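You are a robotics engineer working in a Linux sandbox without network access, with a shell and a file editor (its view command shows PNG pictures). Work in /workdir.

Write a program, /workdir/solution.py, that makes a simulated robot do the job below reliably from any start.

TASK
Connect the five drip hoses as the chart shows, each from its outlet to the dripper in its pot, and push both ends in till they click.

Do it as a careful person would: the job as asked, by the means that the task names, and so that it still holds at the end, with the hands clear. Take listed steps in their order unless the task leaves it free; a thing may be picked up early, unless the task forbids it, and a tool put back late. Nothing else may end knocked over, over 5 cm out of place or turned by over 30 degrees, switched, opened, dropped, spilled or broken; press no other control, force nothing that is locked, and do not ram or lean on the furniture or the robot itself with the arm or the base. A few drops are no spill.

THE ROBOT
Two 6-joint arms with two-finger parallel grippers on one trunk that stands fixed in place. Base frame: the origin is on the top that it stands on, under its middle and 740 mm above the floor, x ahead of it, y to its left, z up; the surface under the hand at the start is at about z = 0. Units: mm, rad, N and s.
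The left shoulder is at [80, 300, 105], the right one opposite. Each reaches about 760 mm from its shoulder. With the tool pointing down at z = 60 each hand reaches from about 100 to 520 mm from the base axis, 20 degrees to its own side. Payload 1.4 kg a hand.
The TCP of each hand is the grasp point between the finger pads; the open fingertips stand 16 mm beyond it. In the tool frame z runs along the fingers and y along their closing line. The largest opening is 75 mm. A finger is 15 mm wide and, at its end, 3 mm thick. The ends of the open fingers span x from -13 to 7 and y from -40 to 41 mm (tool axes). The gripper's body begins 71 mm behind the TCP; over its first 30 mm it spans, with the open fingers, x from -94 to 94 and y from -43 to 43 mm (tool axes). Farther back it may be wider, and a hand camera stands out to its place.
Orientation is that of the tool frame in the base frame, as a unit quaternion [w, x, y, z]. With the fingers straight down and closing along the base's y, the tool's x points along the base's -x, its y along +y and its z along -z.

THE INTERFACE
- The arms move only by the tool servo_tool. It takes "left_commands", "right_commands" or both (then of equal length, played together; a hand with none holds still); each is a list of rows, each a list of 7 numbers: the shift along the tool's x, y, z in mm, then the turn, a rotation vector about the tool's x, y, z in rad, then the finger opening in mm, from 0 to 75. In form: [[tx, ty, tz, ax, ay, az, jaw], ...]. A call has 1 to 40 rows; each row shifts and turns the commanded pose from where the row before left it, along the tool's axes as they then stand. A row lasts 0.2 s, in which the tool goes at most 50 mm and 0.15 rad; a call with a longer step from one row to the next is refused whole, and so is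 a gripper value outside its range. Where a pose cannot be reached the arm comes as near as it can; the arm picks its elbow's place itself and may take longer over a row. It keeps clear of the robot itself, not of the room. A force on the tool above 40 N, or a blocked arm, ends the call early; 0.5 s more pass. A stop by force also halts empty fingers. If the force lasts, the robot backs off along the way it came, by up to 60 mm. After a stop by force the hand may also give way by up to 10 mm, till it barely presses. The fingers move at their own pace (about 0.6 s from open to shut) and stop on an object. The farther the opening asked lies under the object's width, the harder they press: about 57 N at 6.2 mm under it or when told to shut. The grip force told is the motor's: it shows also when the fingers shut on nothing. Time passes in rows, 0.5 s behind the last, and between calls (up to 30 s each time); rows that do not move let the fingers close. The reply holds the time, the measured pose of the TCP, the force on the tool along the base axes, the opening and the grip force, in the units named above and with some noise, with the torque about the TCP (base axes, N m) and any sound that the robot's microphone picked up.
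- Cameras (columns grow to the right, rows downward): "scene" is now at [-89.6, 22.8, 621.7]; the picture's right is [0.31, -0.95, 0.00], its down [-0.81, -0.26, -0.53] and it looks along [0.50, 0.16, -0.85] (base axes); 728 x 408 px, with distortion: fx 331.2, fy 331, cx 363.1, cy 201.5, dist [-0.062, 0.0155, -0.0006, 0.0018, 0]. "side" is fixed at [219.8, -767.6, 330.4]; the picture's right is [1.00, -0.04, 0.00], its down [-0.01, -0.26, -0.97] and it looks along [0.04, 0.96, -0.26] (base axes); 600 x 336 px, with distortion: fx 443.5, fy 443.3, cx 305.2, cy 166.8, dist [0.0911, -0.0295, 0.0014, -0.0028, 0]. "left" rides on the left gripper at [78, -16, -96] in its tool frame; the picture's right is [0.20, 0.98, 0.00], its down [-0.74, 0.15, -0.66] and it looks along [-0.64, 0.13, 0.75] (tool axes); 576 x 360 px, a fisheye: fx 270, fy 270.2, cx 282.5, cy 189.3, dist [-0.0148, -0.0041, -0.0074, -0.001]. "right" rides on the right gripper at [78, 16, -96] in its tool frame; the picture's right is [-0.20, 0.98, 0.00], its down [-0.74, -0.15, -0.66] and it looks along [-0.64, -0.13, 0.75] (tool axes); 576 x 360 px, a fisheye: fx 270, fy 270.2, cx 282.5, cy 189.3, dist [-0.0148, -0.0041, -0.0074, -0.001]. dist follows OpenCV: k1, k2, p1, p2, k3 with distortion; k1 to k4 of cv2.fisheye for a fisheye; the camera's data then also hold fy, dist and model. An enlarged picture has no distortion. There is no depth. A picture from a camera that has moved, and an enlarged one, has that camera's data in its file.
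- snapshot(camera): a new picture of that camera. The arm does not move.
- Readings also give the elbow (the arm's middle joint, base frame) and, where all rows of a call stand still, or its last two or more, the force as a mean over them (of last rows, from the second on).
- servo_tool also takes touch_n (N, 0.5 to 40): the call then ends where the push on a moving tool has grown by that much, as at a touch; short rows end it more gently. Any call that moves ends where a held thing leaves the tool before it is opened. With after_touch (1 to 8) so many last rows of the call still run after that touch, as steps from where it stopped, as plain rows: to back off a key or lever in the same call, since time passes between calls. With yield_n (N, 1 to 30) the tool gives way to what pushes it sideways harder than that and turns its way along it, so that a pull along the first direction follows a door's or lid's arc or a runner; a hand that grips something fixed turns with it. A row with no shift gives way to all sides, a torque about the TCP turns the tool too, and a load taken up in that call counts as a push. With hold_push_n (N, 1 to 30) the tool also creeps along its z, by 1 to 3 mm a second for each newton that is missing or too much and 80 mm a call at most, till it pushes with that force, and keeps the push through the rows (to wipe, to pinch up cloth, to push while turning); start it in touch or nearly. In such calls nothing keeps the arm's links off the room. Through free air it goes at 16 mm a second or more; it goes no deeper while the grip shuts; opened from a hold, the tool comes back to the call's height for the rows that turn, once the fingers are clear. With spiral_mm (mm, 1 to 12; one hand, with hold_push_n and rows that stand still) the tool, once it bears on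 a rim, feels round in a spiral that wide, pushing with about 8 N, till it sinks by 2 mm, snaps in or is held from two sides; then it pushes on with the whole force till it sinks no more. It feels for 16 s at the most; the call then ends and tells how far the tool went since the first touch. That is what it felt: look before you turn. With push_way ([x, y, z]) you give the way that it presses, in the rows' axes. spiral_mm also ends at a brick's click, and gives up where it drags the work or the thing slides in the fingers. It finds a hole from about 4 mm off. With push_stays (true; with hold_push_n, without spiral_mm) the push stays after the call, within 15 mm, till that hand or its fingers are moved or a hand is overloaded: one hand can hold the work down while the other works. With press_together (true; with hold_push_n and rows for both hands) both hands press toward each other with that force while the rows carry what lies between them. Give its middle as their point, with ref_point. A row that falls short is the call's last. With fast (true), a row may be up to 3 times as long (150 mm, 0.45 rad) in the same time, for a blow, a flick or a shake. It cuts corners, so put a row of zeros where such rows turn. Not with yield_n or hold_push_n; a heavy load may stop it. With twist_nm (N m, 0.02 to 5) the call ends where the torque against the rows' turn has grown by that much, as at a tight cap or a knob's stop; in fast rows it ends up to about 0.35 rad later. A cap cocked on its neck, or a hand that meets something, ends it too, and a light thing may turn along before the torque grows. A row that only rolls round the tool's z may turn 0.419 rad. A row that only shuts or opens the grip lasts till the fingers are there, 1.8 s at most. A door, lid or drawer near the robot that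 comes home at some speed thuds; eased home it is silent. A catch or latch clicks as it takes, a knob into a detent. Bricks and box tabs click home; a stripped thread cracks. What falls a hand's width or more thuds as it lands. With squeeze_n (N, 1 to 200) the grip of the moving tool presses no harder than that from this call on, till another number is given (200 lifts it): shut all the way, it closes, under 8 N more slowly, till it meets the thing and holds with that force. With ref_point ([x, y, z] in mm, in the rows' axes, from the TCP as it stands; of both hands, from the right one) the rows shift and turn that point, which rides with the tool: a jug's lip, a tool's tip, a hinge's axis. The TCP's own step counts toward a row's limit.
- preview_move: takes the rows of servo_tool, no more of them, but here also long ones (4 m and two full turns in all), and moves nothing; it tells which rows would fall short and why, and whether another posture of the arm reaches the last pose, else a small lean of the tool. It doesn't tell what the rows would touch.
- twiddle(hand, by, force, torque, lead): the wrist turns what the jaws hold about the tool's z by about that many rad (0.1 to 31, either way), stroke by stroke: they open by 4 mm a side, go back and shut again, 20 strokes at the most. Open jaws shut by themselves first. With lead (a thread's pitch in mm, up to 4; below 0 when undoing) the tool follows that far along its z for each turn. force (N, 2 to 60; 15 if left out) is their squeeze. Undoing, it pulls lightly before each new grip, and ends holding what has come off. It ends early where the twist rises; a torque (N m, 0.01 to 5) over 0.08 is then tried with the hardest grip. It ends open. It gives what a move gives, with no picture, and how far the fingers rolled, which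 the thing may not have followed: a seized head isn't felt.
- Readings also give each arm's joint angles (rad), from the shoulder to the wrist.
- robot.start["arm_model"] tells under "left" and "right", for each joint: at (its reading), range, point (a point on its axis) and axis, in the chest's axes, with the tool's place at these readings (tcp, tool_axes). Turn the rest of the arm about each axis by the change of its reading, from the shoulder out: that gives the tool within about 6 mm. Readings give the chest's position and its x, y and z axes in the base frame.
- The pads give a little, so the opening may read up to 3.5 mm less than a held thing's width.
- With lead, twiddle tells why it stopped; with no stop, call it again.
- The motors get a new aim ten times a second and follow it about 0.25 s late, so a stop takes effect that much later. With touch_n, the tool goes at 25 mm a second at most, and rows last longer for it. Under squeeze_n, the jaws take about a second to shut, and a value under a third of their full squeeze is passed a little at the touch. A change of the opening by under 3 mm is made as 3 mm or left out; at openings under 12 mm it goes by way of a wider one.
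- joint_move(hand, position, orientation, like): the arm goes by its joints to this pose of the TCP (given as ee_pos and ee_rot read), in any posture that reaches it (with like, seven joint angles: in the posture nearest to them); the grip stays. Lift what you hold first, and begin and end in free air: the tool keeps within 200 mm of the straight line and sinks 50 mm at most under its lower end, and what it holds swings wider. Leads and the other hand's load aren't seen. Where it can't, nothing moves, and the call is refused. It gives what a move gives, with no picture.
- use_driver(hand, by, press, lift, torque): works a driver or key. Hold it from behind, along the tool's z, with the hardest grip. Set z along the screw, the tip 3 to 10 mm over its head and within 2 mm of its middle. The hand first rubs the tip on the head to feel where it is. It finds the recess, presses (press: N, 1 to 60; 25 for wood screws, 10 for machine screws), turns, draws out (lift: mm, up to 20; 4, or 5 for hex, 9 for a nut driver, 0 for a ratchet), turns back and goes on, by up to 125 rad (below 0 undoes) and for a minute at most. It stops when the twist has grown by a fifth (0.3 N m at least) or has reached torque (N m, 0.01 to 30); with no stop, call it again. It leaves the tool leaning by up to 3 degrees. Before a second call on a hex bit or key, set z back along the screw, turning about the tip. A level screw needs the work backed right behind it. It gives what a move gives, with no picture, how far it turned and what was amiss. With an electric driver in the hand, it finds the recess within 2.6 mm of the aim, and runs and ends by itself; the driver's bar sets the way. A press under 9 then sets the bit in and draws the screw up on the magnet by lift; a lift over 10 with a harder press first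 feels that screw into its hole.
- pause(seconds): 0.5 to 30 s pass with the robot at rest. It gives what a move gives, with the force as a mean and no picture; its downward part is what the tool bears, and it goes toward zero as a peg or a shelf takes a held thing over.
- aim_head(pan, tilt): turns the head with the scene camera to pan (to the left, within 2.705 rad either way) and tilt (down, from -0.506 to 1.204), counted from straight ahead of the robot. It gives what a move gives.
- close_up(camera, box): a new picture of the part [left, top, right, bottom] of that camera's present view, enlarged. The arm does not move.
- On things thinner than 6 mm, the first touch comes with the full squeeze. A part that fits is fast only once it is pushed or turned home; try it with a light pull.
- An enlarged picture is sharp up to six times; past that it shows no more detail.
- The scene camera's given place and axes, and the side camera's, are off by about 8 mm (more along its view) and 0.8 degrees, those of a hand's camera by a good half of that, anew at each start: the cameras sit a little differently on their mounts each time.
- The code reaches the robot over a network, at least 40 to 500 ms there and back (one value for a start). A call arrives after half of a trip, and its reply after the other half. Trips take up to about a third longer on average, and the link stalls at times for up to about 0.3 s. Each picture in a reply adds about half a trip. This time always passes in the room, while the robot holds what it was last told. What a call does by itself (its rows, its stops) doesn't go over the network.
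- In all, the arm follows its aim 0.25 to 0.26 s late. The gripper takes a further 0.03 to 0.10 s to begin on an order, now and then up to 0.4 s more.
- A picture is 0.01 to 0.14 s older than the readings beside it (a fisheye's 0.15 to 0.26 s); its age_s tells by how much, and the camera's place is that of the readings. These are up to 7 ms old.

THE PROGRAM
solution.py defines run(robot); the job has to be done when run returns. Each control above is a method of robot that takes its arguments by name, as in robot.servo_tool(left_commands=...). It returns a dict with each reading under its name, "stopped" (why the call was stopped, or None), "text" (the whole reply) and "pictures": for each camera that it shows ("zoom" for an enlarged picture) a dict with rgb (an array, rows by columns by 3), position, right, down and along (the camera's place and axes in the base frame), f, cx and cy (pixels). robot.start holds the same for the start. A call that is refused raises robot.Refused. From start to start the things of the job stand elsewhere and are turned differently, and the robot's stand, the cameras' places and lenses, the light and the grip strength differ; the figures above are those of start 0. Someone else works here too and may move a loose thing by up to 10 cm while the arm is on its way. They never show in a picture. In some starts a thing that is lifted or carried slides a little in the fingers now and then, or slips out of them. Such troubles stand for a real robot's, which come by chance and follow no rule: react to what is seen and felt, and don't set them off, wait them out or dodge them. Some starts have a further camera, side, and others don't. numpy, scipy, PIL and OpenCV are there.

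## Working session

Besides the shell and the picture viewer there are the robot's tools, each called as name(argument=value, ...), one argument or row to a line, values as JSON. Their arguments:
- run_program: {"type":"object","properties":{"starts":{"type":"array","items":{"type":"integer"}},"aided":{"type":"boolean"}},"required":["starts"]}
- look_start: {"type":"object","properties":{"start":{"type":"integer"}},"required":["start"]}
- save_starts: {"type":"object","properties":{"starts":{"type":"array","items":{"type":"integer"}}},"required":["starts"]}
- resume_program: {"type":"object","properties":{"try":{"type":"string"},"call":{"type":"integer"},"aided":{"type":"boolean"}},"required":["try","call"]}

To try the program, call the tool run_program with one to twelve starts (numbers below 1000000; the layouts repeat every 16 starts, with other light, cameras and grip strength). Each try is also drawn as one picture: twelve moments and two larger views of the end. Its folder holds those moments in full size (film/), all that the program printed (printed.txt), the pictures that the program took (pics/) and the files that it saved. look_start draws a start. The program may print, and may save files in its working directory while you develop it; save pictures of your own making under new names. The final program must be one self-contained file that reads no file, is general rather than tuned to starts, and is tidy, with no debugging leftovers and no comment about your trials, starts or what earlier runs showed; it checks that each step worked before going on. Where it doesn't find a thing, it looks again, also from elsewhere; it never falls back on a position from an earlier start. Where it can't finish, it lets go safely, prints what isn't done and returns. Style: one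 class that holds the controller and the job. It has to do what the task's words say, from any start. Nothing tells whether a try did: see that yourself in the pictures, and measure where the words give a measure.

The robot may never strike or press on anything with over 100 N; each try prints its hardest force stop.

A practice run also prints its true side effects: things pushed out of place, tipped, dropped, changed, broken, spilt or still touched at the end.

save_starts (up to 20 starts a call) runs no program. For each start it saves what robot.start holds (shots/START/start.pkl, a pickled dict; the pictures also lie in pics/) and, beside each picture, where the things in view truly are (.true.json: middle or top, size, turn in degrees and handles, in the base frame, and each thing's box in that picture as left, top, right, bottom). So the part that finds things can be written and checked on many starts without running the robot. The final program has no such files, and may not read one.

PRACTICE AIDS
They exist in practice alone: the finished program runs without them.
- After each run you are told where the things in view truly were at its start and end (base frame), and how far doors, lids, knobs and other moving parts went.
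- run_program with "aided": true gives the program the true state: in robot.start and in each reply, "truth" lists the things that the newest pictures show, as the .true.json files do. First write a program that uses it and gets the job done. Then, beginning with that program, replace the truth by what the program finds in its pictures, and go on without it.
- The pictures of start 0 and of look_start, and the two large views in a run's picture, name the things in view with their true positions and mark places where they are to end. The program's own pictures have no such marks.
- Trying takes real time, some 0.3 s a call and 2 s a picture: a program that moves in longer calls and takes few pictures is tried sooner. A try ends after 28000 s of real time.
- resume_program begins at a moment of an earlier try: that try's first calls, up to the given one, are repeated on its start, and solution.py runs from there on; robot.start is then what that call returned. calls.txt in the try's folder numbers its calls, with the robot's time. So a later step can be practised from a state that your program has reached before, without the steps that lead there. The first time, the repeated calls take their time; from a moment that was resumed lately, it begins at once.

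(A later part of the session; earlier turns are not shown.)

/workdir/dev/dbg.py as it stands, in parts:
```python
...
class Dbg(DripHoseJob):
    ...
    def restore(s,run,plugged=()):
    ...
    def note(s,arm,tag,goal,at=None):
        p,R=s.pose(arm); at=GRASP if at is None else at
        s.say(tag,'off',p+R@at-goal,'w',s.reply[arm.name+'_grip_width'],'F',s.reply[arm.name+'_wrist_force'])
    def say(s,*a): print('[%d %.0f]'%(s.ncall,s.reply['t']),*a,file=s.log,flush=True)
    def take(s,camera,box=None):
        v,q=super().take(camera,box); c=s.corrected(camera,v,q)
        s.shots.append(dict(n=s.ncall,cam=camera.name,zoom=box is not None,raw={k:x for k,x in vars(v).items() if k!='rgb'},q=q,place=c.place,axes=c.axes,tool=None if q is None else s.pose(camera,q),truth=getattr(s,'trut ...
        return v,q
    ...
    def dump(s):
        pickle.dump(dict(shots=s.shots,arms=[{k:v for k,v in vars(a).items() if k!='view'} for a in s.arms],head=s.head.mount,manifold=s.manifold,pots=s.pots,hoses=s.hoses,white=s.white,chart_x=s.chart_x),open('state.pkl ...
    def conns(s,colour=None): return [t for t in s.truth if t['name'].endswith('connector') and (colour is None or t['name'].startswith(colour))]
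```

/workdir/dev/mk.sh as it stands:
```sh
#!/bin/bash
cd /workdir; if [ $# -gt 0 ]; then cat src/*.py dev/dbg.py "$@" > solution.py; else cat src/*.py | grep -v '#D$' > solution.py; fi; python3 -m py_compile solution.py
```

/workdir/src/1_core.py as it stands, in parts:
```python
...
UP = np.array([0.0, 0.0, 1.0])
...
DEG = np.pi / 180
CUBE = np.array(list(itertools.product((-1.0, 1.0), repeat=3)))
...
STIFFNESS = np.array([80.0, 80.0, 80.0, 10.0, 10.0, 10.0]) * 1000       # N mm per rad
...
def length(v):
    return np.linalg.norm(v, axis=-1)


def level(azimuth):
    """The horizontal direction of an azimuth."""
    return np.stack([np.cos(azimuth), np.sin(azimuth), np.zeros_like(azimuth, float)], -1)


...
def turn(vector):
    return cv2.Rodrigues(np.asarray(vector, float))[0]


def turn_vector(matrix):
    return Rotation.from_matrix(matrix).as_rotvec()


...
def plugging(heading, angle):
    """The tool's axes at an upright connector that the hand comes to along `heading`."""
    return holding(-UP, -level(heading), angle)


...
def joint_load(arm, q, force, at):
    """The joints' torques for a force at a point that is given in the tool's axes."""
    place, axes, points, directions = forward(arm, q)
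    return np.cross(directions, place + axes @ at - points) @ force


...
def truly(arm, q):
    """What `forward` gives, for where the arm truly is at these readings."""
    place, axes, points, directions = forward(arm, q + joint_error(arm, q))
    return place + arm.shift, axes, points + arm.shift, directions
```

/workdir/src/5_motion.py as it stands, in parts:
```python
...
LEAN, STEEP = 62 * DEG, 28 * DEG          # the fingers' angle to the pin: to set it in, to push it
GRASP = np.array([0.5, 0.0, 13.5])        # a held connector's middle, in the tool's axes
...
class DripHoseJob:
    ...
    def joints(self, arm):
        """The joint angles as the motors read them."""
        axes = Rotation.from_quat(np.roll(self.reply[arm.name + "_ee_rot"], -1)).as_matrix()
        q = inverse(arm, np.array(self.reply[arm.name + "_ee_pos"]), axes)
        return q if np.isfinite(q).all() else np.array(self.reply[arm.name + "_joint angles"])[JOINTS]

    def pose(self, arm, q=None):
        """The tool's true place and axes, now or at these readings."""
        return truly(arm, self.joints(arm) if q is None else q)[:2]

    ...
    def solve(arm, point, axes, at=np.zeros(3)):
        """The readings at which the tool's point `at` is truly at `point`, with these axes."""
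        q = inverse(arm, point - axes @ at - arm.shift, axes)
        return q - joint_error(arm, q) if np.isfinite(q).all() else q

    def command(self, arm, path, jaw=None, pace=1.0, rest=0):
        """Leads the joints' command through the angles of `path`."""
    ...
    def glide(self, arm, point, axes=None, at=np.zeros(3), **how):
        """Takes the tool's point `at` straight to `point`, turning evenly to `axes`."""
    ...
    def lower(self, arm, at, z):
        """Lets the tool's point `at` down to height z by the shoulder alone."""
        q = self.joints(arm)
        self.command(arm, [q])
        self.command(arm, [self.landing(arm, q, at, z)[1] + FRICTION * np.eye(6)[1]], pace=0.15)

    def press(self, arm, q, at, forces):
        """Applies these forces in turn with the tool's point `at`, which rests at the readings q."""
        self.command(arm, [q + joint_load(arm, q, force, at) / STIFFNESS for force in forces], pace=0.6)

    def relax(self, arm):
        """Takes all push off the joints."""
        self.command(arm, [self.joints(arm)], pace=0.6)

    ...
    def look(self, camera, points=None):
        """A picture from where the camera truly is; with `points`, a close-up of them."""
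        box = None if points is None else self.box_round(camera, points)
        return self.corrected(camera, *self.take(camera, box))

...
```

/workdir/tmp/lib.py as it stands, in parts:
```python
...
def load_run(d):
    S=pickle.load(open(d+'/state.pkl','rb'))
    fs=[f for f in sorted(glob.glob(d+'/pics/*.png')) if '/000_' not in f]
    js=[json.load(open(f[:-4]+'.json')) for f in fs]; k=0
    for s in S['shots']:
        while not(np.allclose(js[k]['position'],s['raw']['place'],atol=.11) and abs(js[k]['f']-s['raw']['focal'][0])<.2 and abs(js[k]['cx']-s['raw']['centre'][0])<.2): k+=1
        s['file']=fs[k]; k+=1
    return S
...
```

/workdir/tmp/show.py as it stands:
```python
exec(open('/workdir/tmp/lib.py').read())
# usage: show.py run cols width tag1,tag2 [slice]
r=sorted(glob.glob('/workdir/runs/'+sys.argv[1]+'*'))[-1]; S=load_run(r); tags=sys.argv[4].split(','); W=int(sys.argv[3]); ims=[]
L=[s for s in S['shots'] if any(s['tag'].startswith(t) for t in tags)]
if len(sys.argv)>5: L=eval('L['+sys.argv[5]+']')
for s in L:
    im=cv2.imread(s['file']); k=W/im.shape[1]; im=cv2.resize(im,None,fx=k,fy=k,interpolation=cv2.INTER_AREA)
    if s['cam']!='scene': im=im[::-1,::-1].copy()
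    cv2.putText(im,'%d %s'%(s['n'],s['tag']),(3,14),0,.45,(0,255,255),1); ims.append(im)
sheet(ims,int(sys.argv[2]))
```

```bash
cd /workdir; cat runs/033*/log.txt | cut -c1-200
```

```text
[5 149] 14 off [-1.4 -0.4 -3. ] w 11.2 F [-0.6, 1.5, 14.7]
[5 149] lag [-24.4 -24.3 -49.6] 11.09933765723468 [ -0.6  72.8  57.7  61.8 -30.2   3.3] 0.4637749431724989 [ 0.6  8.3 -4.9  7.9 -3.9 -2.9] [0.02, -0.16, 0.01]
[6 150] 22 off [-2.9 -1.8 -5.2] w 11.2 F [-2.5, 0.0, 20.6]
[6 150] lag [-39.3 -39.2 -73.4] 16.946419955319307 [ -1.6 109.6  98.2  84.7 -50.3   4.1] 0.42399762645844485 [  1.6  17.8 -15.2  24.7  -3.2  -3.5] [0.05, -0.35, -0.05]
[7 151] 26 off [-4.1 -3.4 -7.5] w 11.2 F [-0.7, 1.3, 25.0]
[7 151] lag [-46.6 -46.2 -82.8] 19.92416453144362 [ -2.1 134.  103.5 106.  -61.2   4.8] 0.40410896810141783 [ 2.1 16.6 -5.4 23.2 -2.  -4.2] [0.1, -0.33, -0.01]
[8 152] 30 off [ -4.9  -4.1 -13.3] w 11.2 F [-2.1, -0.7, 27.0]
[8 152] lag [-54.6 -54.5 -87.9] 22.7435569765794 [ -2.9 148.7 111.6 130.7 -72.3   2.5] 0.3842203097443906 [ 2.9 25.1  1.6 18.4 -0.7 -1.7] [0.18, -0.47, -0.01]
[9 152] !! servo_tool stopped in row 1 (right hand): the arm was blocked; the commanded pose is now the measured one None
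[9 154] Traceback (most recent call last):
  File "solution.py", line 1366, in run
    g.press(arm,q,GRASP,[-f*UP]); g.note(arm,str(f),hold)
    ~~~~~~~^^^^^^^^^^^^^^^^^^^^^
  File "solution.py", line 754, in press
    self.command(arm, [q + joint_load(arm, q, force, at) / STIFFNESS for force in forces], pace=0.6)
    ~~~~~~~~~~~~^^^^^^^^^^^^^^^^^^^^^^^^^^^^^^^^^^^^^^^^^^^^^^^^^^^^^^^^^^^^^^^^^^^^^^^^^^^^^^^^^^^^
  File "solution.py", line 680, in command
    raise RuntimeError(f"the {arm.name} arm stopped: {self.reply['stopped']}")
RuntimeError: the right arm stopped: stopped in row 1 (right hand): the arm was blocked; the commanded pose is now the measured one
```

```bash
cd /workdir; cat > dev/x9.py <<'E'
def rock(g,arm,q,f,m,n=6):
    D=truly(arm,q)[3]
    g.command(arm,[q+(joint_load(arm,q,-f*UP,GRASP)+D@(m*level(i*2*np.pi/n)))/STIFFNESS for i in range(n)]+[q+joint_load(arm,q,-f*UP,GRASP)/STIFFNESS],pace=.6)
def run(robot):
    g=Dbg(robot)
    try:
        g.restore('031_start109'); L,arm=g.arms; arm.jaw=0; p,R=g.pose(arm); hold=p+R@GRASP
        q=g.joints(arm)
        for f,m in ((12,0),(12,150),(12,300),(16,300),(20,300),(24,300),(28,300)):
            rock(g,arm,q,f,m); g.note(arm,'%d %d'%(f,m),hold)
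            if g.clicks: break
        g.relax(arm); g.note(arm,'relax',hold)
    except Exception: g.say(traceback.format_exc()); print(traceback.format_exc()[-300:])
    g.dump()
E
dev/mk.sh dev/x9.py
```

```text
(no output)
```

resume_program(
  try="031_start109",
  call=90,
  aided=true,
)

```text
start 109: the program ran to its end; ended at 165 s after 12 calls; force stops 0; side effects: dl green hose b is still touched; dl green hose is still touched; picture: runs/034_start109/film.png
truly, at the start (base frame, mm): green drip hose middle [206.0, -104.0, 3.0]; green hose connector middle [174.0, 120.0, 6.0], turned -168.0 degrees; green hose connector middle [242.0, -327.0, 6.0], turned -169.0 degrees; black drip hose middle [302.0, 18.0, 3.0]; black hose connector middle [306.0, 245.0, 6.0], turned 178.0 degrees; black hose connector middle [299.0, -208.0, 6.0], turned 178.0 degrees; white drip hose middle [155.0, -162.0, 3.0]; white hose connector middle [108.0, 59.0, 6.0], turned -169.0 degrees; white hose connector middle [201.0, -384.0, 6.0], turned -169.0 degrees; brown drip hose middle [242.0, 21.0, 3.0]; brown hose connector middle [243.0, 246.0, 6.0], turned 173.0 degrees; brown hose connector middle [285.0, -198.0, 6.0], turned -163.0 degrees; grey drip hose middle [205.0, -41.0, 4.0]; grey hose connector middle [214.0, 185.0, 6.0], turned -178.0 degrees; grey hose connector middle [203.0, -266.0, 6.0], turned -171.0 degrees; purple orchid pot middle [407.0, -272.0, 74.0], turned -95.0 degrees
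truly, at the end (base frame, mm): green drip hose middle [286.0, 73.0, 30.0]; green hose connector middle [173.0, 118.0, 6.0], turned 166.0 degrees; green hose connector middle [369.0, 83.0, 58.0], turned -171.0 degrees; black drip hose middle [302.0, 18.0, 3.0]; black hose connector middle [306.0, 245.0, 6.0], turned 178.0 degrees; black hose connector middle [299.0, -208.0, 6.0], turned 179.0 degrees; white drip hose middle [155.0, -162.0, 3.0]; white hose connector middle [108.0, 59.0, 6.0], turned -169.0 degrees; white hose connector middle [201.0, -384.0, 6.0], turned -169.0 degrees; brown drip hose middle [242.0, 21.0, 3.0]; brown hose connector middle [243.0, 246.0, 6.0], turned 176.0 degrees; brown hose connector middle [285.0, -198.0, 6.0], turned -161.0 degrees; grey drip hose middle [211.0, -40.0, 5.0]; grey hose connector middle [214.0, 185.0, 6.0], turned 179.0 degrees; grey hose connector middle [203.0, -266.0, 6.0], turned -173.0 degrees; drip manifold middle [364.0, -28.0, 22.0], turned -88.0 degrees
```

```bash
cd /workdir; cat runs/034*/log.txt | cut -c1-200
```

```text
[5 150] 12 0 off [-1.5 -0.1 -3. ] w 11.2 F [-1.9, -0.9, 11.4]
[6 152] 12 150 off [-1.5 -0.1 -2.9] w 11.2 F [-0.9, 0.9, 12.0]
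[7 155] 12 300 off [-1.5 -0.1 -2.9] w 11.2 F [1.3, 3.0, 12.7]
[8 157] 16 300 off [-1.9 -0.3 -3.5] w 11.2 F [0.5, 0.9, 16.6]
[9 159] 20 300 off [-2.5 -1.4 -5.1] w 11.2 F [-1.5, -0.1, 20.0]
[10 161] 24 300 off [-3.8 -2.6 -6.8] w 11.2 F [-2.9, -1.3, 21.3]
[11 163] 28 300 off [ -4.9  -3.7 -11.9] w 11.2 F [-0.2, -0.4, 25.8]
[12 165] relax off [-0.8  0.4 -2.9] w 11.2 F [-2.7, -4.4, 0.8]
```

```bash
cd /workdir; python3 - <<'E'
exec(open('/workdir/tmp/lib.py').read())
S=load_run('runs/032_start109')
for s in S['shots']:
    T=s['truth'] or []
    print(s['n'],s['tag'],s['cam'],[ {k:v for k,v in t.items() if k in('centre','size','yaw','tilt','top')} for t in T if (t['name'].startswith('green') and t['name'].endswith('connector') and t['centre'][2]>30) or 'manifold' in t['name']])
print([t for t in T if t['name'].endswith('connector')][:1])
E
python3 tmp/show.py 032 4 400 p 0:16:2
```

```text
2  scene [{'centre': [369.0, 83.0, 60.0], 'size': [12.0, 12.0, 39.0], 'yaw': -170.0, 'tilt': 6}, {'centre': [364.0, -28.0, 22.0], 'size': [300.0, 52.0, 44.0], 'yaw': -88.0, 'tilt': 0}]
3  left [{'centre': [369.0, 83.0, 60.0], 'size': [12.0, 12.0, 39.0], 'yaw': -170.0, 'tilt': 6}, {'centre': [364.0, -28.0, 22.0], 'size': [300.0, 52.0, 44.0], 'yaw': -88.0, 'tilt': 0}]
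4  right [{'centre': [369.0, 83.0, 60.0], 'size': [12.0, 12.0, 39.0], 'yaw': -170.0, 'tilt': 6}, {'centre': [364.0, -28.0, 22.0], 'size': [300.0, 52.0, 44.0], 'yaw': -88.0, 'tilt': 0}]
6 p 0 left [{'centre': [369.0, 83.0, 60.0], 'size': [12.0, 12.0, 39.0], 'yaw': -170.0, 'tilt': 6}]
7 p 0 right [{'centre': [369.0, 83.0, 60.0], 'size': [12.0, 12.0, 39.0], 'yaw': -170.0, 'tilt': 6}]
9 p 14 left [{'centre': [369.0, 83.0, 59.0], 'size': [12.0, 12.0, 39.0], 'yaw': -170.0, 'tilt': 6}]
10 p 14 right [{'centre': [369.0, 83.0, 59.0], 'size': [12.0, 12.0, 39.0], 'yaw': -170.0, 'tilt': 6}]
12 p 22 left [{'centre': [369.0, 83.0, 59.0], 'size': [12.0, 12.0, 39.0], 'yaw': -170.0, 'tilt': 6}]
13 p 22 right [{'centre': [369.0, 83.0, 59.0], 'size': [12.0, 12.0, 39.0], 'yaw': -170.0, 'tilt': 6}]
15 p 26 left [{'centre': [369.0, 83.0, 58.0], 'size': [12.0, 12.0, 39.0], 'yaw': -170.0, 'tilt': 6}]
16 p 26 right [{'centre': [369.0, 83.0, 58.0], 'size': [12.0, 12.0, 39.0], 'yaw': -170.0, 'tilt': 6}]
18 p 30 left [{'centre': [369.0, 83.0, 58.0], 'size': [12.0, 12.0, 39.0], 'yaw': -170.0, 'tilt': 6}]
19 p 30 right [{'centre': [369.0, 83.0, 58.0], 'size': [12.0, 12.0, 39.0], 'yaw': -170.0, 'tilt': 6}]
21 p 34 left [{'centre': [369.0, 83.0, 57.0], 'size': [12.0, 12.0, 39.0], 'yaw': -170.0, 'tilt': 6}]
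22 p 34 right [{'centre': [369.0, 83.0, 57.0], 'size': [12.0, 12.0, 39.0], 'yaw': -170.0, 'tilt': 6}]
24 p relax left [{'centre': [370.0, 74.0, 95.0], 'size': [12.0, 12.0, 39.0], 'yaw': -169.0, 'tilt': 1}]
25 p relax right [{'centre': [370.0, 74.0, 95.0], 'size': [12.0, 12.0, 39.0], 'yaw': -169.0, 'tilt': 1}]
27 p open left [{'centre': [370.0, 85.0, 58.0], 'size': [12.0, 12.0, 39.0], 'yaw': -168.0, 'tilt': 4}]
28 p open right [{'centre': [370.0, 85.0, 58.0], 'size': [12.0, 12.0, 39.0], 'yaw': -168.0, 'tilt': 4}]
[{'name': 'green hose connector', 'centre': [173.0, 118.0, 6.0], 'size': [12.0, 12.0, 39.0], 'yaw': 166.0, 'tilt': 90, 'foot_top_z': [0.0, 12.0]}]
```

View /workdir/tmp/a.png

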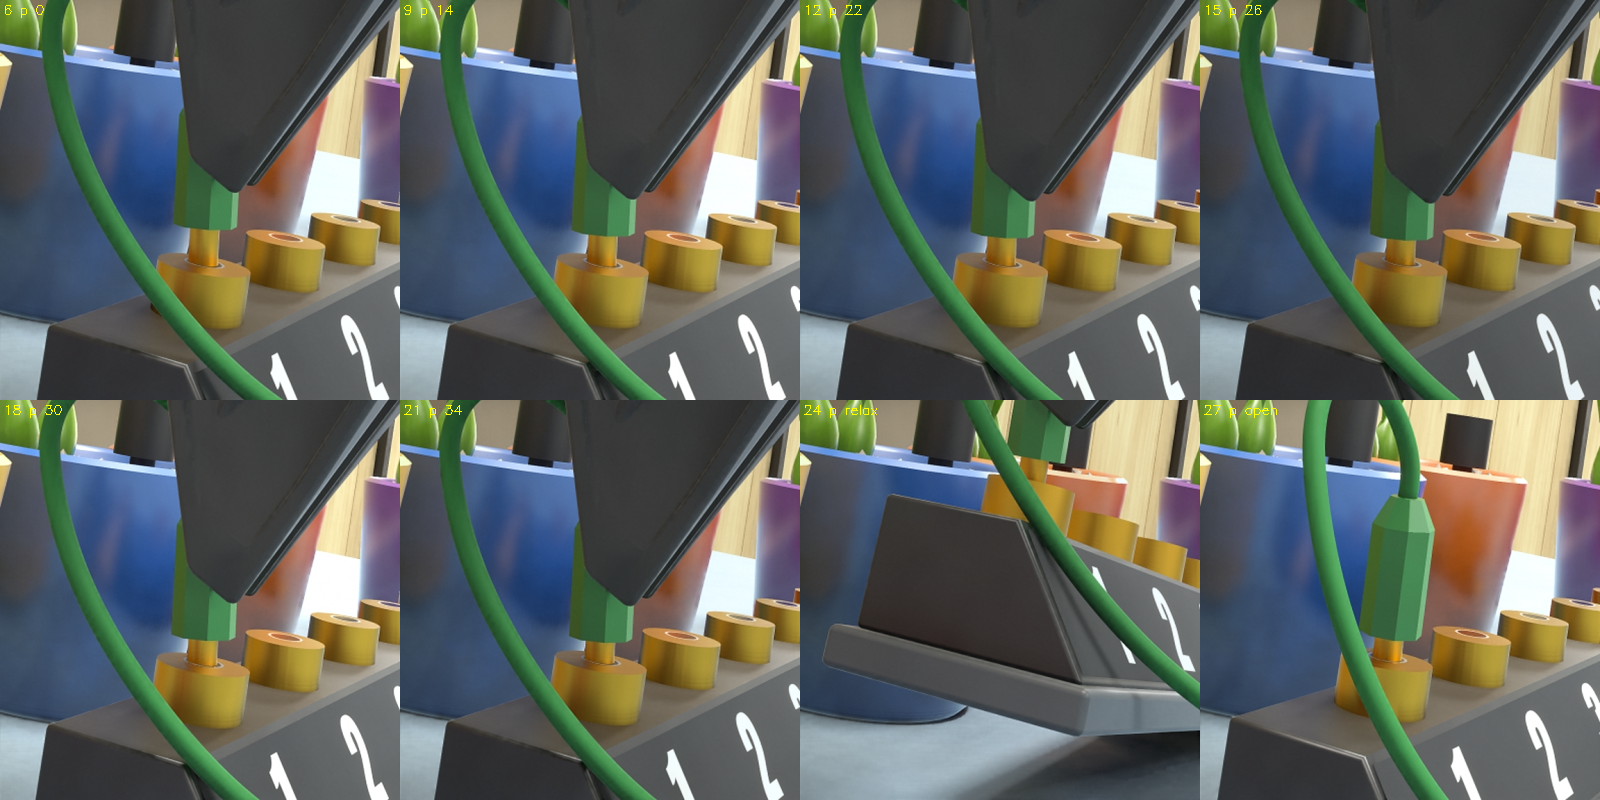

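```bash
cd /workdir; python3 - <<'E'
exec(open('/workdir/tmp/lib.py').read())
for r in ('031_start109','031_start126'):
  S=load_run('runs/'+r); out=''
  for s in S['shots']:
    if s['tag'] not in('hand','set','pivot') or s['tool'] is None: continue
    p,R=s['tool']; g=p+R@GRASP
    C=[t for t in s['truth'] or [] if t['name'].endswith('connector') and length(np.array(t['centre'])-g)<25]
    if not C: continue
    t=C[0]; col=t['name'].split()[0]
    pin=R@[np.sin(LEAN),0,np.cos(LEAN)]
    if s['tag']=='hand': out+='\n%s %s hand %d(%.0f) |'%(col,s['cam'],t['tilt'],np.degrees(np.arccos(-pin[2])))
    elif s['tag']=='set': out+=' %d(%.0f)'%(t['tilt'],np.degrees(np.arccos(-pin[2])))
    else: out+=' | PIV %d z%d'%(t['tilt'],t['centre'][2])
  print(out)
print([t for t in s['truth'] if t['name'].endswith('drip hose')][:1])
E
```

```text
green right hand 88(90) | 2(0) 2(0) | PIV 6 z60
grey left hand 87(90) | 3(0) 3(0) 3(1) | PIV 3 z59
grey right hand 86(90) | 4(1) 4(0) | PIV 3 z113
black left hand 89(90) | 1(1) 2(0) 1(0) 1(1) 1(1) 1(1) 3(1) 2(0) | PIV 1 z61
brown left hand 88(90) | 2(0) 3(0) 1(1) | PIV 7 z61
white right hand 89(90) | 2(0) 2(0) | PIV 1 z59
white right hand 90(90) | 1(0) 1(1) 1(0) | PIV 3 z114
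green left hand 89(91) | 1(0) 5(4) 2(1) 1(1) 4(3)

black right hand 90(90) | 1(0) 1(0) | PIV 1 z59
green right hand 89(90) | 2(0) 2(0) 1(1) | PIV 1 z60
green left hand 86(90) | 3(0) 3(0) 3(1) 2(1) 2(1) 3(0) | PIV 1 z114
brown right hand 89(90) | 1(1) 2(0) 1(1) 1(1) | PIV 1 z59
brown left hand 89(90) | 1(0) 1(1) | PIV 1 z113
grey left hand 86(90) | 3(0) 3(0) | PIV 1 z60
grey right hand 88(90) | 2(0) 3(0) | PIV 1 z114
white left hand 88(90) | 2(0) 2(0) 2(0) | PIV 8 z61
white right hand 87(90) | 2(0) 2(0) | PIV 1 z115
[{'name': 'green drip hose', 'centre': [499.0, 17.0, 127.0], 'corners': [[553.0, -56.0, 152.0], [429.0, 124.0, 71.0], [428.0, 124.0, 76.0], [552.0, -57.0, 142.0]], 'top_z': 181.0}]
```

```bash
cd /workdir; cat >> dev/dbg.py <<'E'
    def true(s,arm):
        s.take(arm); p,R=s.pose(arm); g=p+R@GRASP
        return [(t['tilt'],t['centre']) for t in s.conns() if length(np.array(t['centre'])-g)<30]
E
cat > dev/x9.py <<'E'
def run(robot):
    g=Dbg(robot)
    try:
        g.restore('031_start109'); L,arm=g.arms; arm.jaw=0; p,R=g.pose(arm); hold=p+R@GRASP
        for rnd in range(3):
            q=g.joints(arm)
            for f in (14,18,22,26):
                g.press(arm,q,GRASP,[-f*UP]); g.note(arm,'%d %s'%(f,g.true(arm)),hold)
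                if g.clicks: break
            g.relax(arm); g.note(arm,'relax %s'%g.true(arm),hold)
            g.command(arm,[arm.command],jaw=20,rest=2); g.note(arm,'open %s'%g.true(arm),hold)
            if g.clicks: break
            g.command(arm,[arm.command],jaw=0,rest=3); g.note(arm,'shut %s'%g.true(arm),hold)
    except Exception: g.say(traceback.format_exc()); print(traceback.format_exc()[-300:])
    g.dump()
E
dev/mk.sh dev/x9.py
```

```text
(no output)
```

resume_program(
  try="031_start109",
  call=90,
  aided=true,
)

```text
start 109: the program ran to its end; ended at 184 s after 46 calls; force stops 0; side effects: dl green hose b is still touched; dl green hose is still touched; picture: runs/035_start109/film.png
truly, at the start (base frame, mm): green drip hose middle [206.0, -104.0, 3.0]; green hose connector middle [174.0, 120.0, 6.0], turned -168.0 degrees; green hose connector middle [242.0, -327.0, 6.0], turned -169.0 degrees; black drip hose middle [302.0, 18.0, 3.0]; black hose connector middle [306.0, 245.0, 6.0], turned 178.0 degrees; black hose connector middle [299.0, -208.0, 6.0], turned 178.0 degrees; white drip hose middle [155.0, -162.0, 3.0]; white hose connector middle [108.0, 59.0, 6.0], turned -169.0 degrees; white hose connector middle [201.0, -384.0, 6.0], turned -169.0 degrees; brown drip hose middle [242.0, 21.0, 3.0]; brown hose connector middle [243.0, 246.0, 6.0], turned 173.0 degrees; brown hose connector middle [285.0, -198.0, 6.0], turned -163.0 degrees; grey drip hose middle [205.0, -41.0, 4.0]; grey hose connector middle [214.0, 185.0, 6.0], turned -178.0 degrees; grey hose connector middle [203.0, -266.0, 6.0], turned -171.0 degrees; purple orchid pot middle [407.0, -272.0, 74.0], turned -95.0 degrees
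truly, at the end (base frame, mm): green drip hose middle [286.0, 74.0, 27.0]; green hose connector middle [173.0, 118.0, 6.0], turned 166.0 degrees; green hose connector middle [369.0, 83.0, 58.0], turned -169.0 degrees; black drip hose middle [302.0, 18.0, 3.0]; black hose connector middle [306.0, 245.0, 6.0], turned 178.0 degrees; black hose connector middle [299.0, -208.0, 6.0], turned 179.0 degrees; white drip hose middle [155.0, -162.0, 3.0]; white hose connector middle [108.0, 59.0, 6.0], turned -169.0 degrees; white hose connector middle [201.0, -384.0, 6.0], turned -169.0 degrees; brown drip hose middle [242.0, 21.0, 3.0]; brown hose connector middle [243.0, 246.0, 6.0], turned 176.0 degrees; brown hose connector middle [285.0, -198.0, 6.0], turned -161.0 degrees; grey drip hose middle [211.0, -40.0, 5.0]; grey hose connector middle [214.0, 185.0, 6.0], turned 179.0 degrees; grey hose connector middle [203.0, -266.0, 6.0], turned -173.0 degrees; drip manifold middle [364.0, -28.0, 22.0], turned -88.0 degrees
```

```bash
cd /workdir; cat runs/035*/log.txt | cut -c1-200
```

```text
[6 149] 14 [(6, [369.0, 83.0, 59.0])] off [-1.4 -0.4 -3. ] w 11.2 F [-0.6, 1.5, 14.7]
[8 150] 18 [(6, [369.0, 83.0, 59.0])] off [-2.1 -0.6 -3.9] w 11.2 F [-0.3, 1.5, 17.0]
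[10 152] 22 [(6, [369.0, 83.0, 59.0])] off [-3.  -1.9 -5.2] w 11.2 F [-3.2, -1.8, 20.3]
[12 153] 26 [(6, [369.0, 83.0, 59.0])] off [-4.1 -3.3 -7.6] w 11.2 F [-0.4, 0.8, 24.5]
[14 155] relax [(6, [369.0, 83.0, 58.0])] off [-1.8  1.6 -1.9] w 11.2 F [0.9, 1.9, 5.0]
[16 157] open [(5, [369.0, 83.0, 59.0])] off [-1.9 -1.  -4.5] w 20.1 F [0.5, 1.1, 0.7]
[18 159] shut [(4, [369.0, 83.0, 59.0])] off [-2.4  0.  -4.6] w 11.2 F [-1.1, -1.6, -0.4]
[20 161] 14 [(4, [369.0, 83.0, 59.0])] off [-3.6 -0.7 -6.8] w 11.2 F [-1.9, -2.9, 11.8]
[22 162] 18 [(4, [369.0, 83.0, 59.0])] off [-4.  -0.9 -7.4] w 11.2 F [-1.7, -1.5, 16.3]
[24 164] 22 [(4, [369.0, 83.0, 58.0])] off [-4.5 -1.8 -8.8] w 11.2 F [-3.1, -3.2, 20.5]
[26 165] 26 [(4, [369.0, 83.0, 58.0])] off [ -6.2  -3.5 -12.7] w 11.2 F [-2.5, -2.9, 22.5]
[28 167] relax [(5, [369.0, 83.0, 58.0])] off [-3.3  1.4 -5.6] w 11.2 F [2.7, 2.4, 4.4]
[30 169] open [(4, [369.0, 83.0, 58.0])] off [-2.9  0.2 -6.2] w 20.1 F [-0.7, -1.0, 0.7]
[32 171] shut [(4, [369.0, 83.0, 58.0])] off [-2.8  0.  -6.3] w 11.2 F [0.0, -0.3, 3.2]
[34 173] 14 [(4, [369.0, 83.0, 58.0])] off [-3.9 -0.  -8.2] w 11.2 F [0.5, 1.8, 14.5]
[36 174] 18 [(4, [369.0, 83.0, 58.0])] off [-4.6 -1.1 -9.1] w 11.2 F [-4.3, -3.8, 17.0]
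[38 176] 22 [(4, [369.0, 83.0, 58.0])] off [ -4.9  -1.4 -10.1] w 11.2 F [-1.8, -1.1, 21.3]
[40 177] 26 [(4, [369.0, 83.0, 58.0])] off [ -6.2  -3.1 -11.9] w 11.2 F [-1.2, -0.9, 24.8]
[42 179] relax [(4, [369.0, 83.0, 58.0])] off [-3.3  0.9 -6.6] w 11.2 F [1.3, 1.3, 2.9]
[44 181] open [(4, [369.0, 83.0, 58.0])] off [-3.   0.3 -7. ] w 20.1 F [-0.1, 0.0, 1.7]
[46 183] shut [(4, [369.0, 83.0, 58.0])] off [-2.9  0.2 -7. ] w 11.2 F [-1.2, 0.2, 1.9]
```

```bash
cd /workdir; python3 tmp/show.py 032 4 400 p 1:12:3; cp tmp/a.png tmp/b.png; python3 tmp/show.py 031_start109 4 400 pivot; python3 -c "
import cv2,numpy as np
a=cv2.imread('/workdir/tmp/b.png');b=cv2.imread('/workdir/tmp/a.png');cv2.imwrite('/workdir/tmp/a.png',np.vstack([a,b]))"
```

```text
(no output)
```

View /workdir/tmp/a.png

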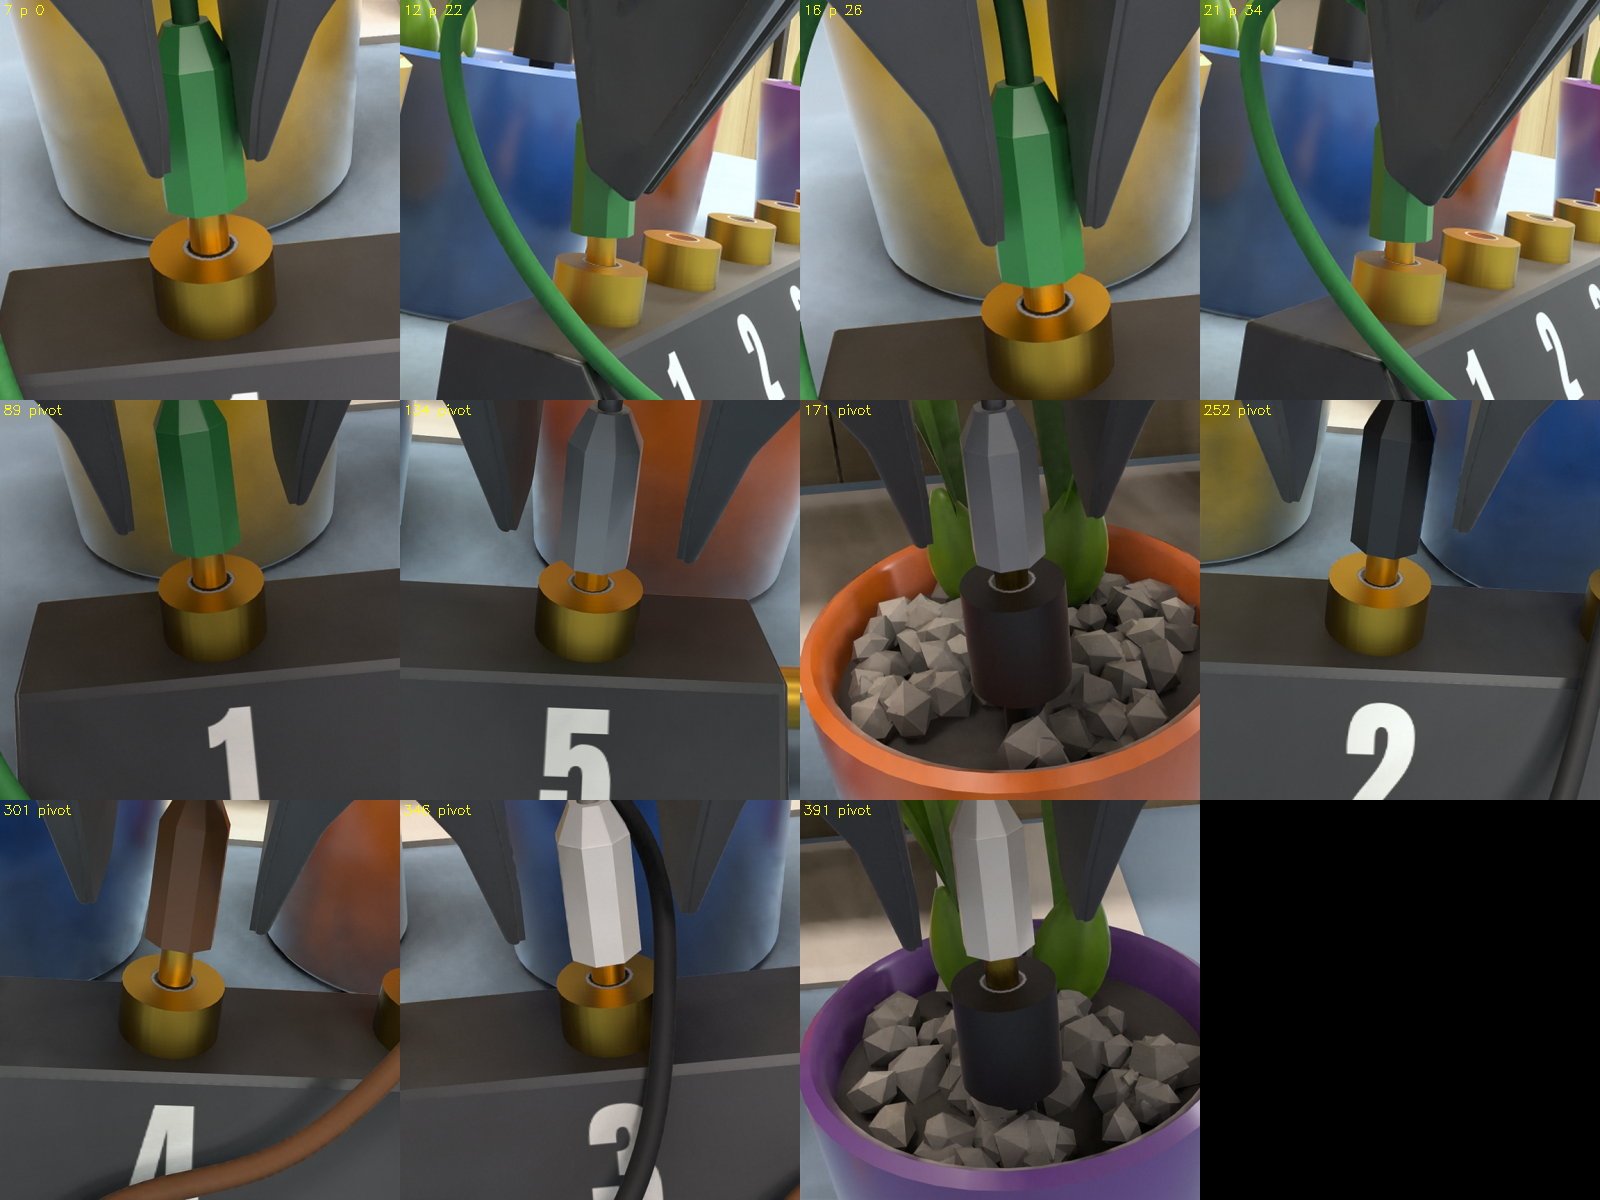

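```bash
cd /workdir; cat > dev/x9.py <<'E'
def run(robot):
    g=Dbg(robot)
    try:
        g.restore('031_start109'); L,arm=g.arms; arm.jaw=0; p,R=g.pose(arm); hold=p+R@GRASP
        q=g.joints(arm); ahead=level(10*DEG); side=np.cross(UP,ahead)
        def push(f,m):
            D=truly(arm,q)[3]
            g.command(arm,[q+(joint_load(arm,q,-f*UP,GRASP)+D@m)/STIFFNESS],pace=.6)
        for f,a,b in ((20,0,0),(20,600,0),(20,1100,0),(20,-600,0),(20,-1100,0),(20,0,0),(20,0,600),(20,0,1100),(20,0,-600),(20,0,-1100),(20,0,0)):
            push(f,a*ahead+b*side); g.note(arm,'%d %d %d %s %s'%(f,a,b,g.true(arm),turn_vector(g.pose(arm)[1]@R.T)/DEG),hold)
            if g.clicks: break
        g.relax(arm); g.note(arm,'relax %s'%g.true(arm),hold)
    except Exception: g.say(traceback.format_exc()); print(traceback.format_exc()[-300:])
    g.dump()
E
dev/mk.sh dev/x9.py
```

```text
(no output)
```

resume_program(
  try="031_start109",
  call=90,
  aided=true,
)

```text
start 109: the program ran to its end; ended at 167 s after 28 calls; force stops 0; side effects: dl green hose b is still touched; dl green hose is still touched; picture: runs/036_start109/film.png
truly, at the start (base frame, mm): green drip hose middle [206.0, -104.0, 3.0]; green hose connector middle [174.0, 120.0, 6.0], turned -168.0 degrees; green hose connector middle [242.0, -327.0, 6.0], turned -169.0 degrees; black drip hose middle [302.0, 18.0, 3.0]; black hose connector middle [306.0, 245.0, 6.0], turned 178.0 degrees; black hose connector middle [299.0, -208.0, 6.0], turned 178.0 degrees; white drip hose middle [155.0, -162.0, 3.0]; white hose connector middle [108.0, 59.0, 6.0], turned -169.0 degrees; white hose connector middle [201.0, -384.0, 6.0], turned -169.0 degrees; brown drip hose middle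 [242.0, 21.0, 3.0]; brown hose connector middle [243.0, 246.0, 6.0], turned 173.0 degrees; brown hose connector middle [285.0, -198.0, 6.0], turned -163.0 degrees; grey drip hose middle [205.0, -41.0, 4.0]; grey hose connector middle [214.0, 185.0, 6.0], turned -178.0 degrees; grey hose connector middle [203.0, -266.0, 6.0], turned -171.0 degrees; purple orchid pot middle [407.0, -272.0, 74.0], turned -95.0 degrees
truly, at the end (base frame, mm): green drip hose middle [286.0, 73.0, 30.0]; green hose connector middle [173.0, 118.0, 6.0], turned 166.0 degrees; green hose connector middle [369.0, 83.0, 58.0], turned -170.0 degrees; black drip hose middle [302.0, 18.0, 3.0]; black hose connector middle [306.0, 245.0, 6.0], turned 178.0 degrees; black hose connector middle [299.0, -208.0, 6.0], turned 179.0 degrees; white drip hose middle [155.0, -162.0, 3.0]; white hose connector middle [108.0, 59.0, 6.0], turned -169.0 degrees; white hose connector middle [201.0, -384.0, 6.0], turned -169.0 degrees; brown drip hose middle [242.0, 21.0, 3.0]; brown hose connector middle [243.0, 246.0, 6.0], turned 176.0 degrees; brown hose connector middle [285.0, -198.0, 6.0], turned -161.0 degrees; grey drip hose middle [211.0, -40.0, 5.0]; grey hose connector middle [214.0, 185.0, 6.0], turned 179.0 degrees; grey hose connector middle [203.0, -266.0, 6.0], turned -173.0 degrees; drip manifold middle [364.0, -28.0, 22.0], turned -88.0 degrees
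```

```bash
cd /workdir; cat runs/036*/log.txt | cut -c1-200
```

```text
[6 149] 20 0 0 [(6, [369.0, 83.0, 59.0])] [-1.1  0.7  0.2] off [-2.5 -1.8 -4.7] w 11.2 F [-3.8, -3.1, 17.5]
[8 151] 20 600 0 [(6, [369.0, 83.0, 59.0])] [-0.4  1.  -0.2] off [-2.8  0.3 -4.5] w 11.2 F [-0.8, 0.5, 18.8]
[10 152] 20 1100 0 [(7, [370.0, 83.0, 59.0])] [ 0.8  1.8 -0.9] off [-3.9  1.5 -4.4] w 11.2 F [-1.3, -1.2, 20.2]
[12 154] 20 -600 0 [(6, [369.0, 83.0, 58.0])] [-1.6  0.3  0.3] off [-2.5 -2.6 -5.3] w 11.2 F [-1.6, 0.1, 18.1]
[14 155] 20 -1100 0 [(6, [369.0, 83.0, 58.0])] [-2.9 -0.1  1.1] off [-2.6 -4.3 -6.8] w 11.2 F [-1.3, 3.8, 20.9]
[16 157] 20 0 0 [(6, [369.0, 83.0, 58.0])] [-1.5  0.4  0.7] off [-2.9 -1.3 -5.5] w 11.2 F [-1.2, 0.7, 18.7]
[18 158] 20 0 600 [(6, [369.0, 83.0, 58.0])] [-1.5  0.8  0.7] off [-3.8 -1.9 -5.7] w 11.2 F [0.4, -0.5, 19.7]
[20 160] 20 0 1100 [(7, [370.0, 83.0, 58.0])] [-1.4  1.8  0.6] off [-5.2 -3.  -7.4] w 11.2 F [0.9, 0.8, 19.7]
[22 162] 20 0 -600 [(6, [369.0, 83.0, 58.0])] [-1.   0.4  0.1] off [-1.4  0.  -4.7] w 11.2 F [-1.2, 1.9, 20.2]
[24 163] 20 0 -1100 [(5, [369.0, 83.0, 58.0])] [-1.2 -0.6 -0.1] off [-0.9  0.3 -4.6] w 11.2 F [-2.6, 0.0, 16.7]
[26 164] 20 0 0 [(6, [369.0, 83.0, 58.0])] [-1.6  0.2  0.1] off [-2.9 -1.3 -5.8] w 11.2 F [-2.9, -0.7, 19.5]
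[28 166] relax [(6, [369.0, 83.0, 58.0])] off [-1.   1.3 -2.7] w 11.2 F [-4.5, -7.3, -0.1]
```

```bash
cd /workdir; cat > dev/x9.py <<'E'
def run(robot):
    g=Dbg(robot)
    try:
        g.restore('031_start109'); L,arm=g.arms; arm.jaw=0; p,R=g.pose(arm); hold=p+R@GRASP
        EDGE=np.array([0.,0,16]); top=hold+16*UP+(1.5,1,0)
        g.command(arm,[arm.command],jaw=22,rest=2)
        g.glide(arm,top+6*UP,plugging(10*DEG,20*DEG),EDGE,pace=.6); g.note(arm,'up %s'%g.true(arm),top,EDGE)
        g.command(arm,[arm.command],jaw=7,rest=3); g.note(arm,'fork %s'%g.true(arm),top,EDGE)
        g.tag='f'; g.look(arm,top-12*UP+28*CUBE)
        g.lower(arm,EDGE,top[2]-4); g.note(arm,'low %s'%g.true(arm),top,EDGE); g.look(arm,top-12*UP+28*CUBE)
        q=g.joints(arm)
        for f in (6,10,14,18,22,26,30):
            g.press(arm,q,EDGE,[-f*UP]); g.note(arm,'%d %s'%(f,g.true(arm)),top,EDGE)
            if g.clicks: break
        g.look(arm,top-12*UP+28*CUBE)
        g.relax(arm); g.note(arm,'relax %s'%g.true(arm),top,EDGE); g.look(arm,top-12*UP+28*CUBE)
    except Exception: g.say(traceback.format_exc()); print(traceback.format_exc()[-300:])
    g.dump()
E
dev/mk.sh dev/x9.py; sed -i "s/L=\[s for s in S\['shots'\] if any/L=[s for s in S['shots'] if (s['zoom'] or s['tag']=='pick') and any/" tmp/show.py
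```

```text
(no output)
```

resume_program(
  try="031_start109",
  call=90,
  aided=true,
)

```text
start 109: the program ran to its end; ended at 162 s after 21 calls; force stops 1, the hardest at 40 N; side effects: dl manifold is still touched; picture: runs/037_start109/film.png
truly, at the start (base frame, mm): green drip hose middle [206.0, -104.0, 3.0]; green hose connector middle [174.0, 120.0, 6.0], turned -168.0 degrees; green hose connector middle [242.0, -327.0, 6.0], turned -169.0 degrees; black drip hose middle [302.0, 18.0, 3.0]; black hose connector middle [306.0, 245.0, 6.0], turned 178.0 degrees; black hose connector middle [299.0, -208.0, 6.0], turned 178.0 degrees; white drip hose middle [155.0, -162.0, 3.0]; white hose connector middle [108.0, 59.0, 6.0], turned -169.0 degrees; white hose connector middle [201.0, -384.0, 6.0], turned -169.0 degrees; brown drip hose middle [242.0, 21.0, 3.0]; brown hose connector middle [243.0, 246.0, 6.0], turned 173.0 degrees; brown hose connector middle [285.0, -198.0, 6.0], turned -163.0 degrees; grey drip hose middle [205.0, -41.0, 4.0]; grey hose connector middle [214.0, 185.0, 6.0], turned -178.0 degrees; grey hose connector middle [203.0, -266.0, 6.0], turned -171.0 degrees; purple orchid pot middle [407.0, -272.0, 74.0], turned -95.0 degrees
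truly, at the end (base frame, mm): green drip hose middle [291.0, 80.0, 7.0]; green hose connector middle [173.0, 118.0, 6.0], turned 166.0 degrees; green hose connector middle [411.0, 71.0, 8.0], turned -49.0 degrees; black drip hose middle [302.0, 18.0, 3.0]; black hose connector middle [306.0, 245.0, 6.0], turned 179.0 degrees; black hose connector middle [299.0, -208.0, 6.0], turned 179.0 degrees; white drip hose middle [155.0, -162.0, 3.0]; white hose connector middle [108.0, 59.0, 6.0], turned -169.0 degrees; white hose connector middle [201.0, -384.0, 6.0], turned -169.0 degrees; brown drip hose middle [242.0, 21.0, 3.0]; brown hose connector middle [243.0, 246.0, 6.0], turned 176.0 degrees; brown hose connector middle [285.0, -198.0, 6.0], turned -161.0 degrees; grey drip hose middle [211.0, -40.0, 5.0]; grey hose connector middle [214.0, 185.0, 6.0], turned 179.0 degrees; drip manifold middle [364.0, -28.0, 22.0], turned -88.0 degrees; yellow orchid pot middle [473.0, 87.0, 74.0], turned -89.0 degrees
, line 680, in command
    raise RuntimeError(f"the {arm.name} arm stopped: {self.reply['stopped']}")
RuntimeError: the right arm stopped: stopped in row 1 (right hand): the force on the tool passed its limit at 40 N (the readings are from after the stop); the commanded pose is now the measured one
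```

```bash
cd /workdir; cat runs/037*/log.txt | cut -c1-200; python3 tmp/show.py 037 4 320 f
```

```text
[7 151] up [(6, [369.0, 83.0, 60.0])] off [-0.1 -0.9  4.2] w 22.1 F [-5.2, -5.1, -2.4]
[9 153] fork [(6, [369.0, 83.0, 60.0])] off [0.8 0.  4.8] w 6.5 F [-3.0, -3.6, -1.3]
[13 156] low [(8, [370.0, 83.0, 60.0])] off [ 2.3  2.2 -1.5] w 6.5 F [-0.5, 1.1, 1.6]
[16 158] 6 [(8, [370.0, 83.0, 60.0])] off [ 1.7  2.5 -2.1] w 6.5 F [1.0, 1.0, 5.4]
[18 159] 10 [(10, [370.0, 84.0, 60.0])] off [ 2.3  2.7 -3.3] w 6.5 F [2.0, 1.6, 10.7]
[20 160] 14 [(14, [372.0, 84.0, 59.0])] off [ 3.4  2.4 -5.4] w 6.5 F [-3.4, -4.7, 9.4]
[21 160] !! servo_tool stopped in row 1 (right hand): the force on the tool passed its limit at 40 N (the readings are from after the stop); the commanded pose is now the measured one None
[21 162] Traceback (most recent call last):
  File "solution.py", line 1375, in run
    g.press(arm,q,EDGE,[-f*UP]); g.note(arm,'%d %s'%(f,g.true(arm)),top,EDGE)
    ~~~~~~~^^^^^^^^^^^^^^^^^^^^
  File "solution.py", line 754, in press
    self.command(arm, [q + joint_load(arm, q, force, at) / STIFFNESS for force in forces], pace=0.6)
    ~~~~~~~~~~~~^^^^^^^^^^^^^^^^^^^^^^^^^^^^^^^^^^^^^^^^^^^^^^^^^^^^^^^^^^^^^^^^^^^^^^^^^^^^^^^^^^^^
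  File "solution.py", line 680, in command
    raise RuntimeError(f"the {arm.name} arm stopped: {self.reply['stopped']}")
RuntimeError: the right arm stopped: stopped in row 1 (right hand): the force on the tool passed its limit at 40 N (the readings are from after the stop); the commanded pose is now the measured one
```

View /workdir/tmp/a.png

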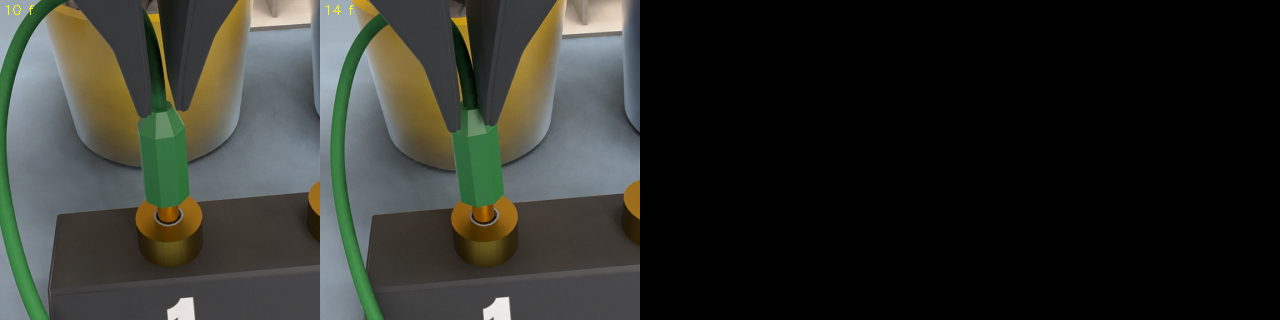

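```bash
cd /workdir; cat > dev/x9.py <<'E'
def run(robot):
    g=Dbg(robot)
    try:
        g.restore('031_start109'); L,arm=g.arms; arm.jaw=0; p,R=g.pose(arm); hold=p+R@GRASP
        ahead=level(10*DEG); side=np.cross(UP,ahead); mouth=hold-20*UP; at=(mouth-p)@R
        for f,a,b in ((16,0,0),(16,0,-2),(16,0,-4),(16,0,-6),(18,0,-6),(20,0,-6),(22,0,-6),(22,0,-8),(26,0,-8),(26,0,-6),(26,2,-6),(26,-2,-6)):
            q=g.solve(arm,mouth,turn((a*ahead+b*side)*DEG)@R,at)
            g.press(arm,q,at,[-f*UP]); g.note(arm,'%d %d %d %s %s'%(f,a,b,g.true(arm),turn_vector(g.pose(arm)[1]@R.T)/DEG),mouth,at)
            if g.clicks: break
        g.relax(arm); g.note(arm,'relax %s'%g.true(arm),mouth,at)
    except Exception: g.say(traceback.format_exc()); print(traceback.format_exc()[-300:])
    g.dump()
E
dev/mk.sh dev/x9.py
```

```text
(no output)
```

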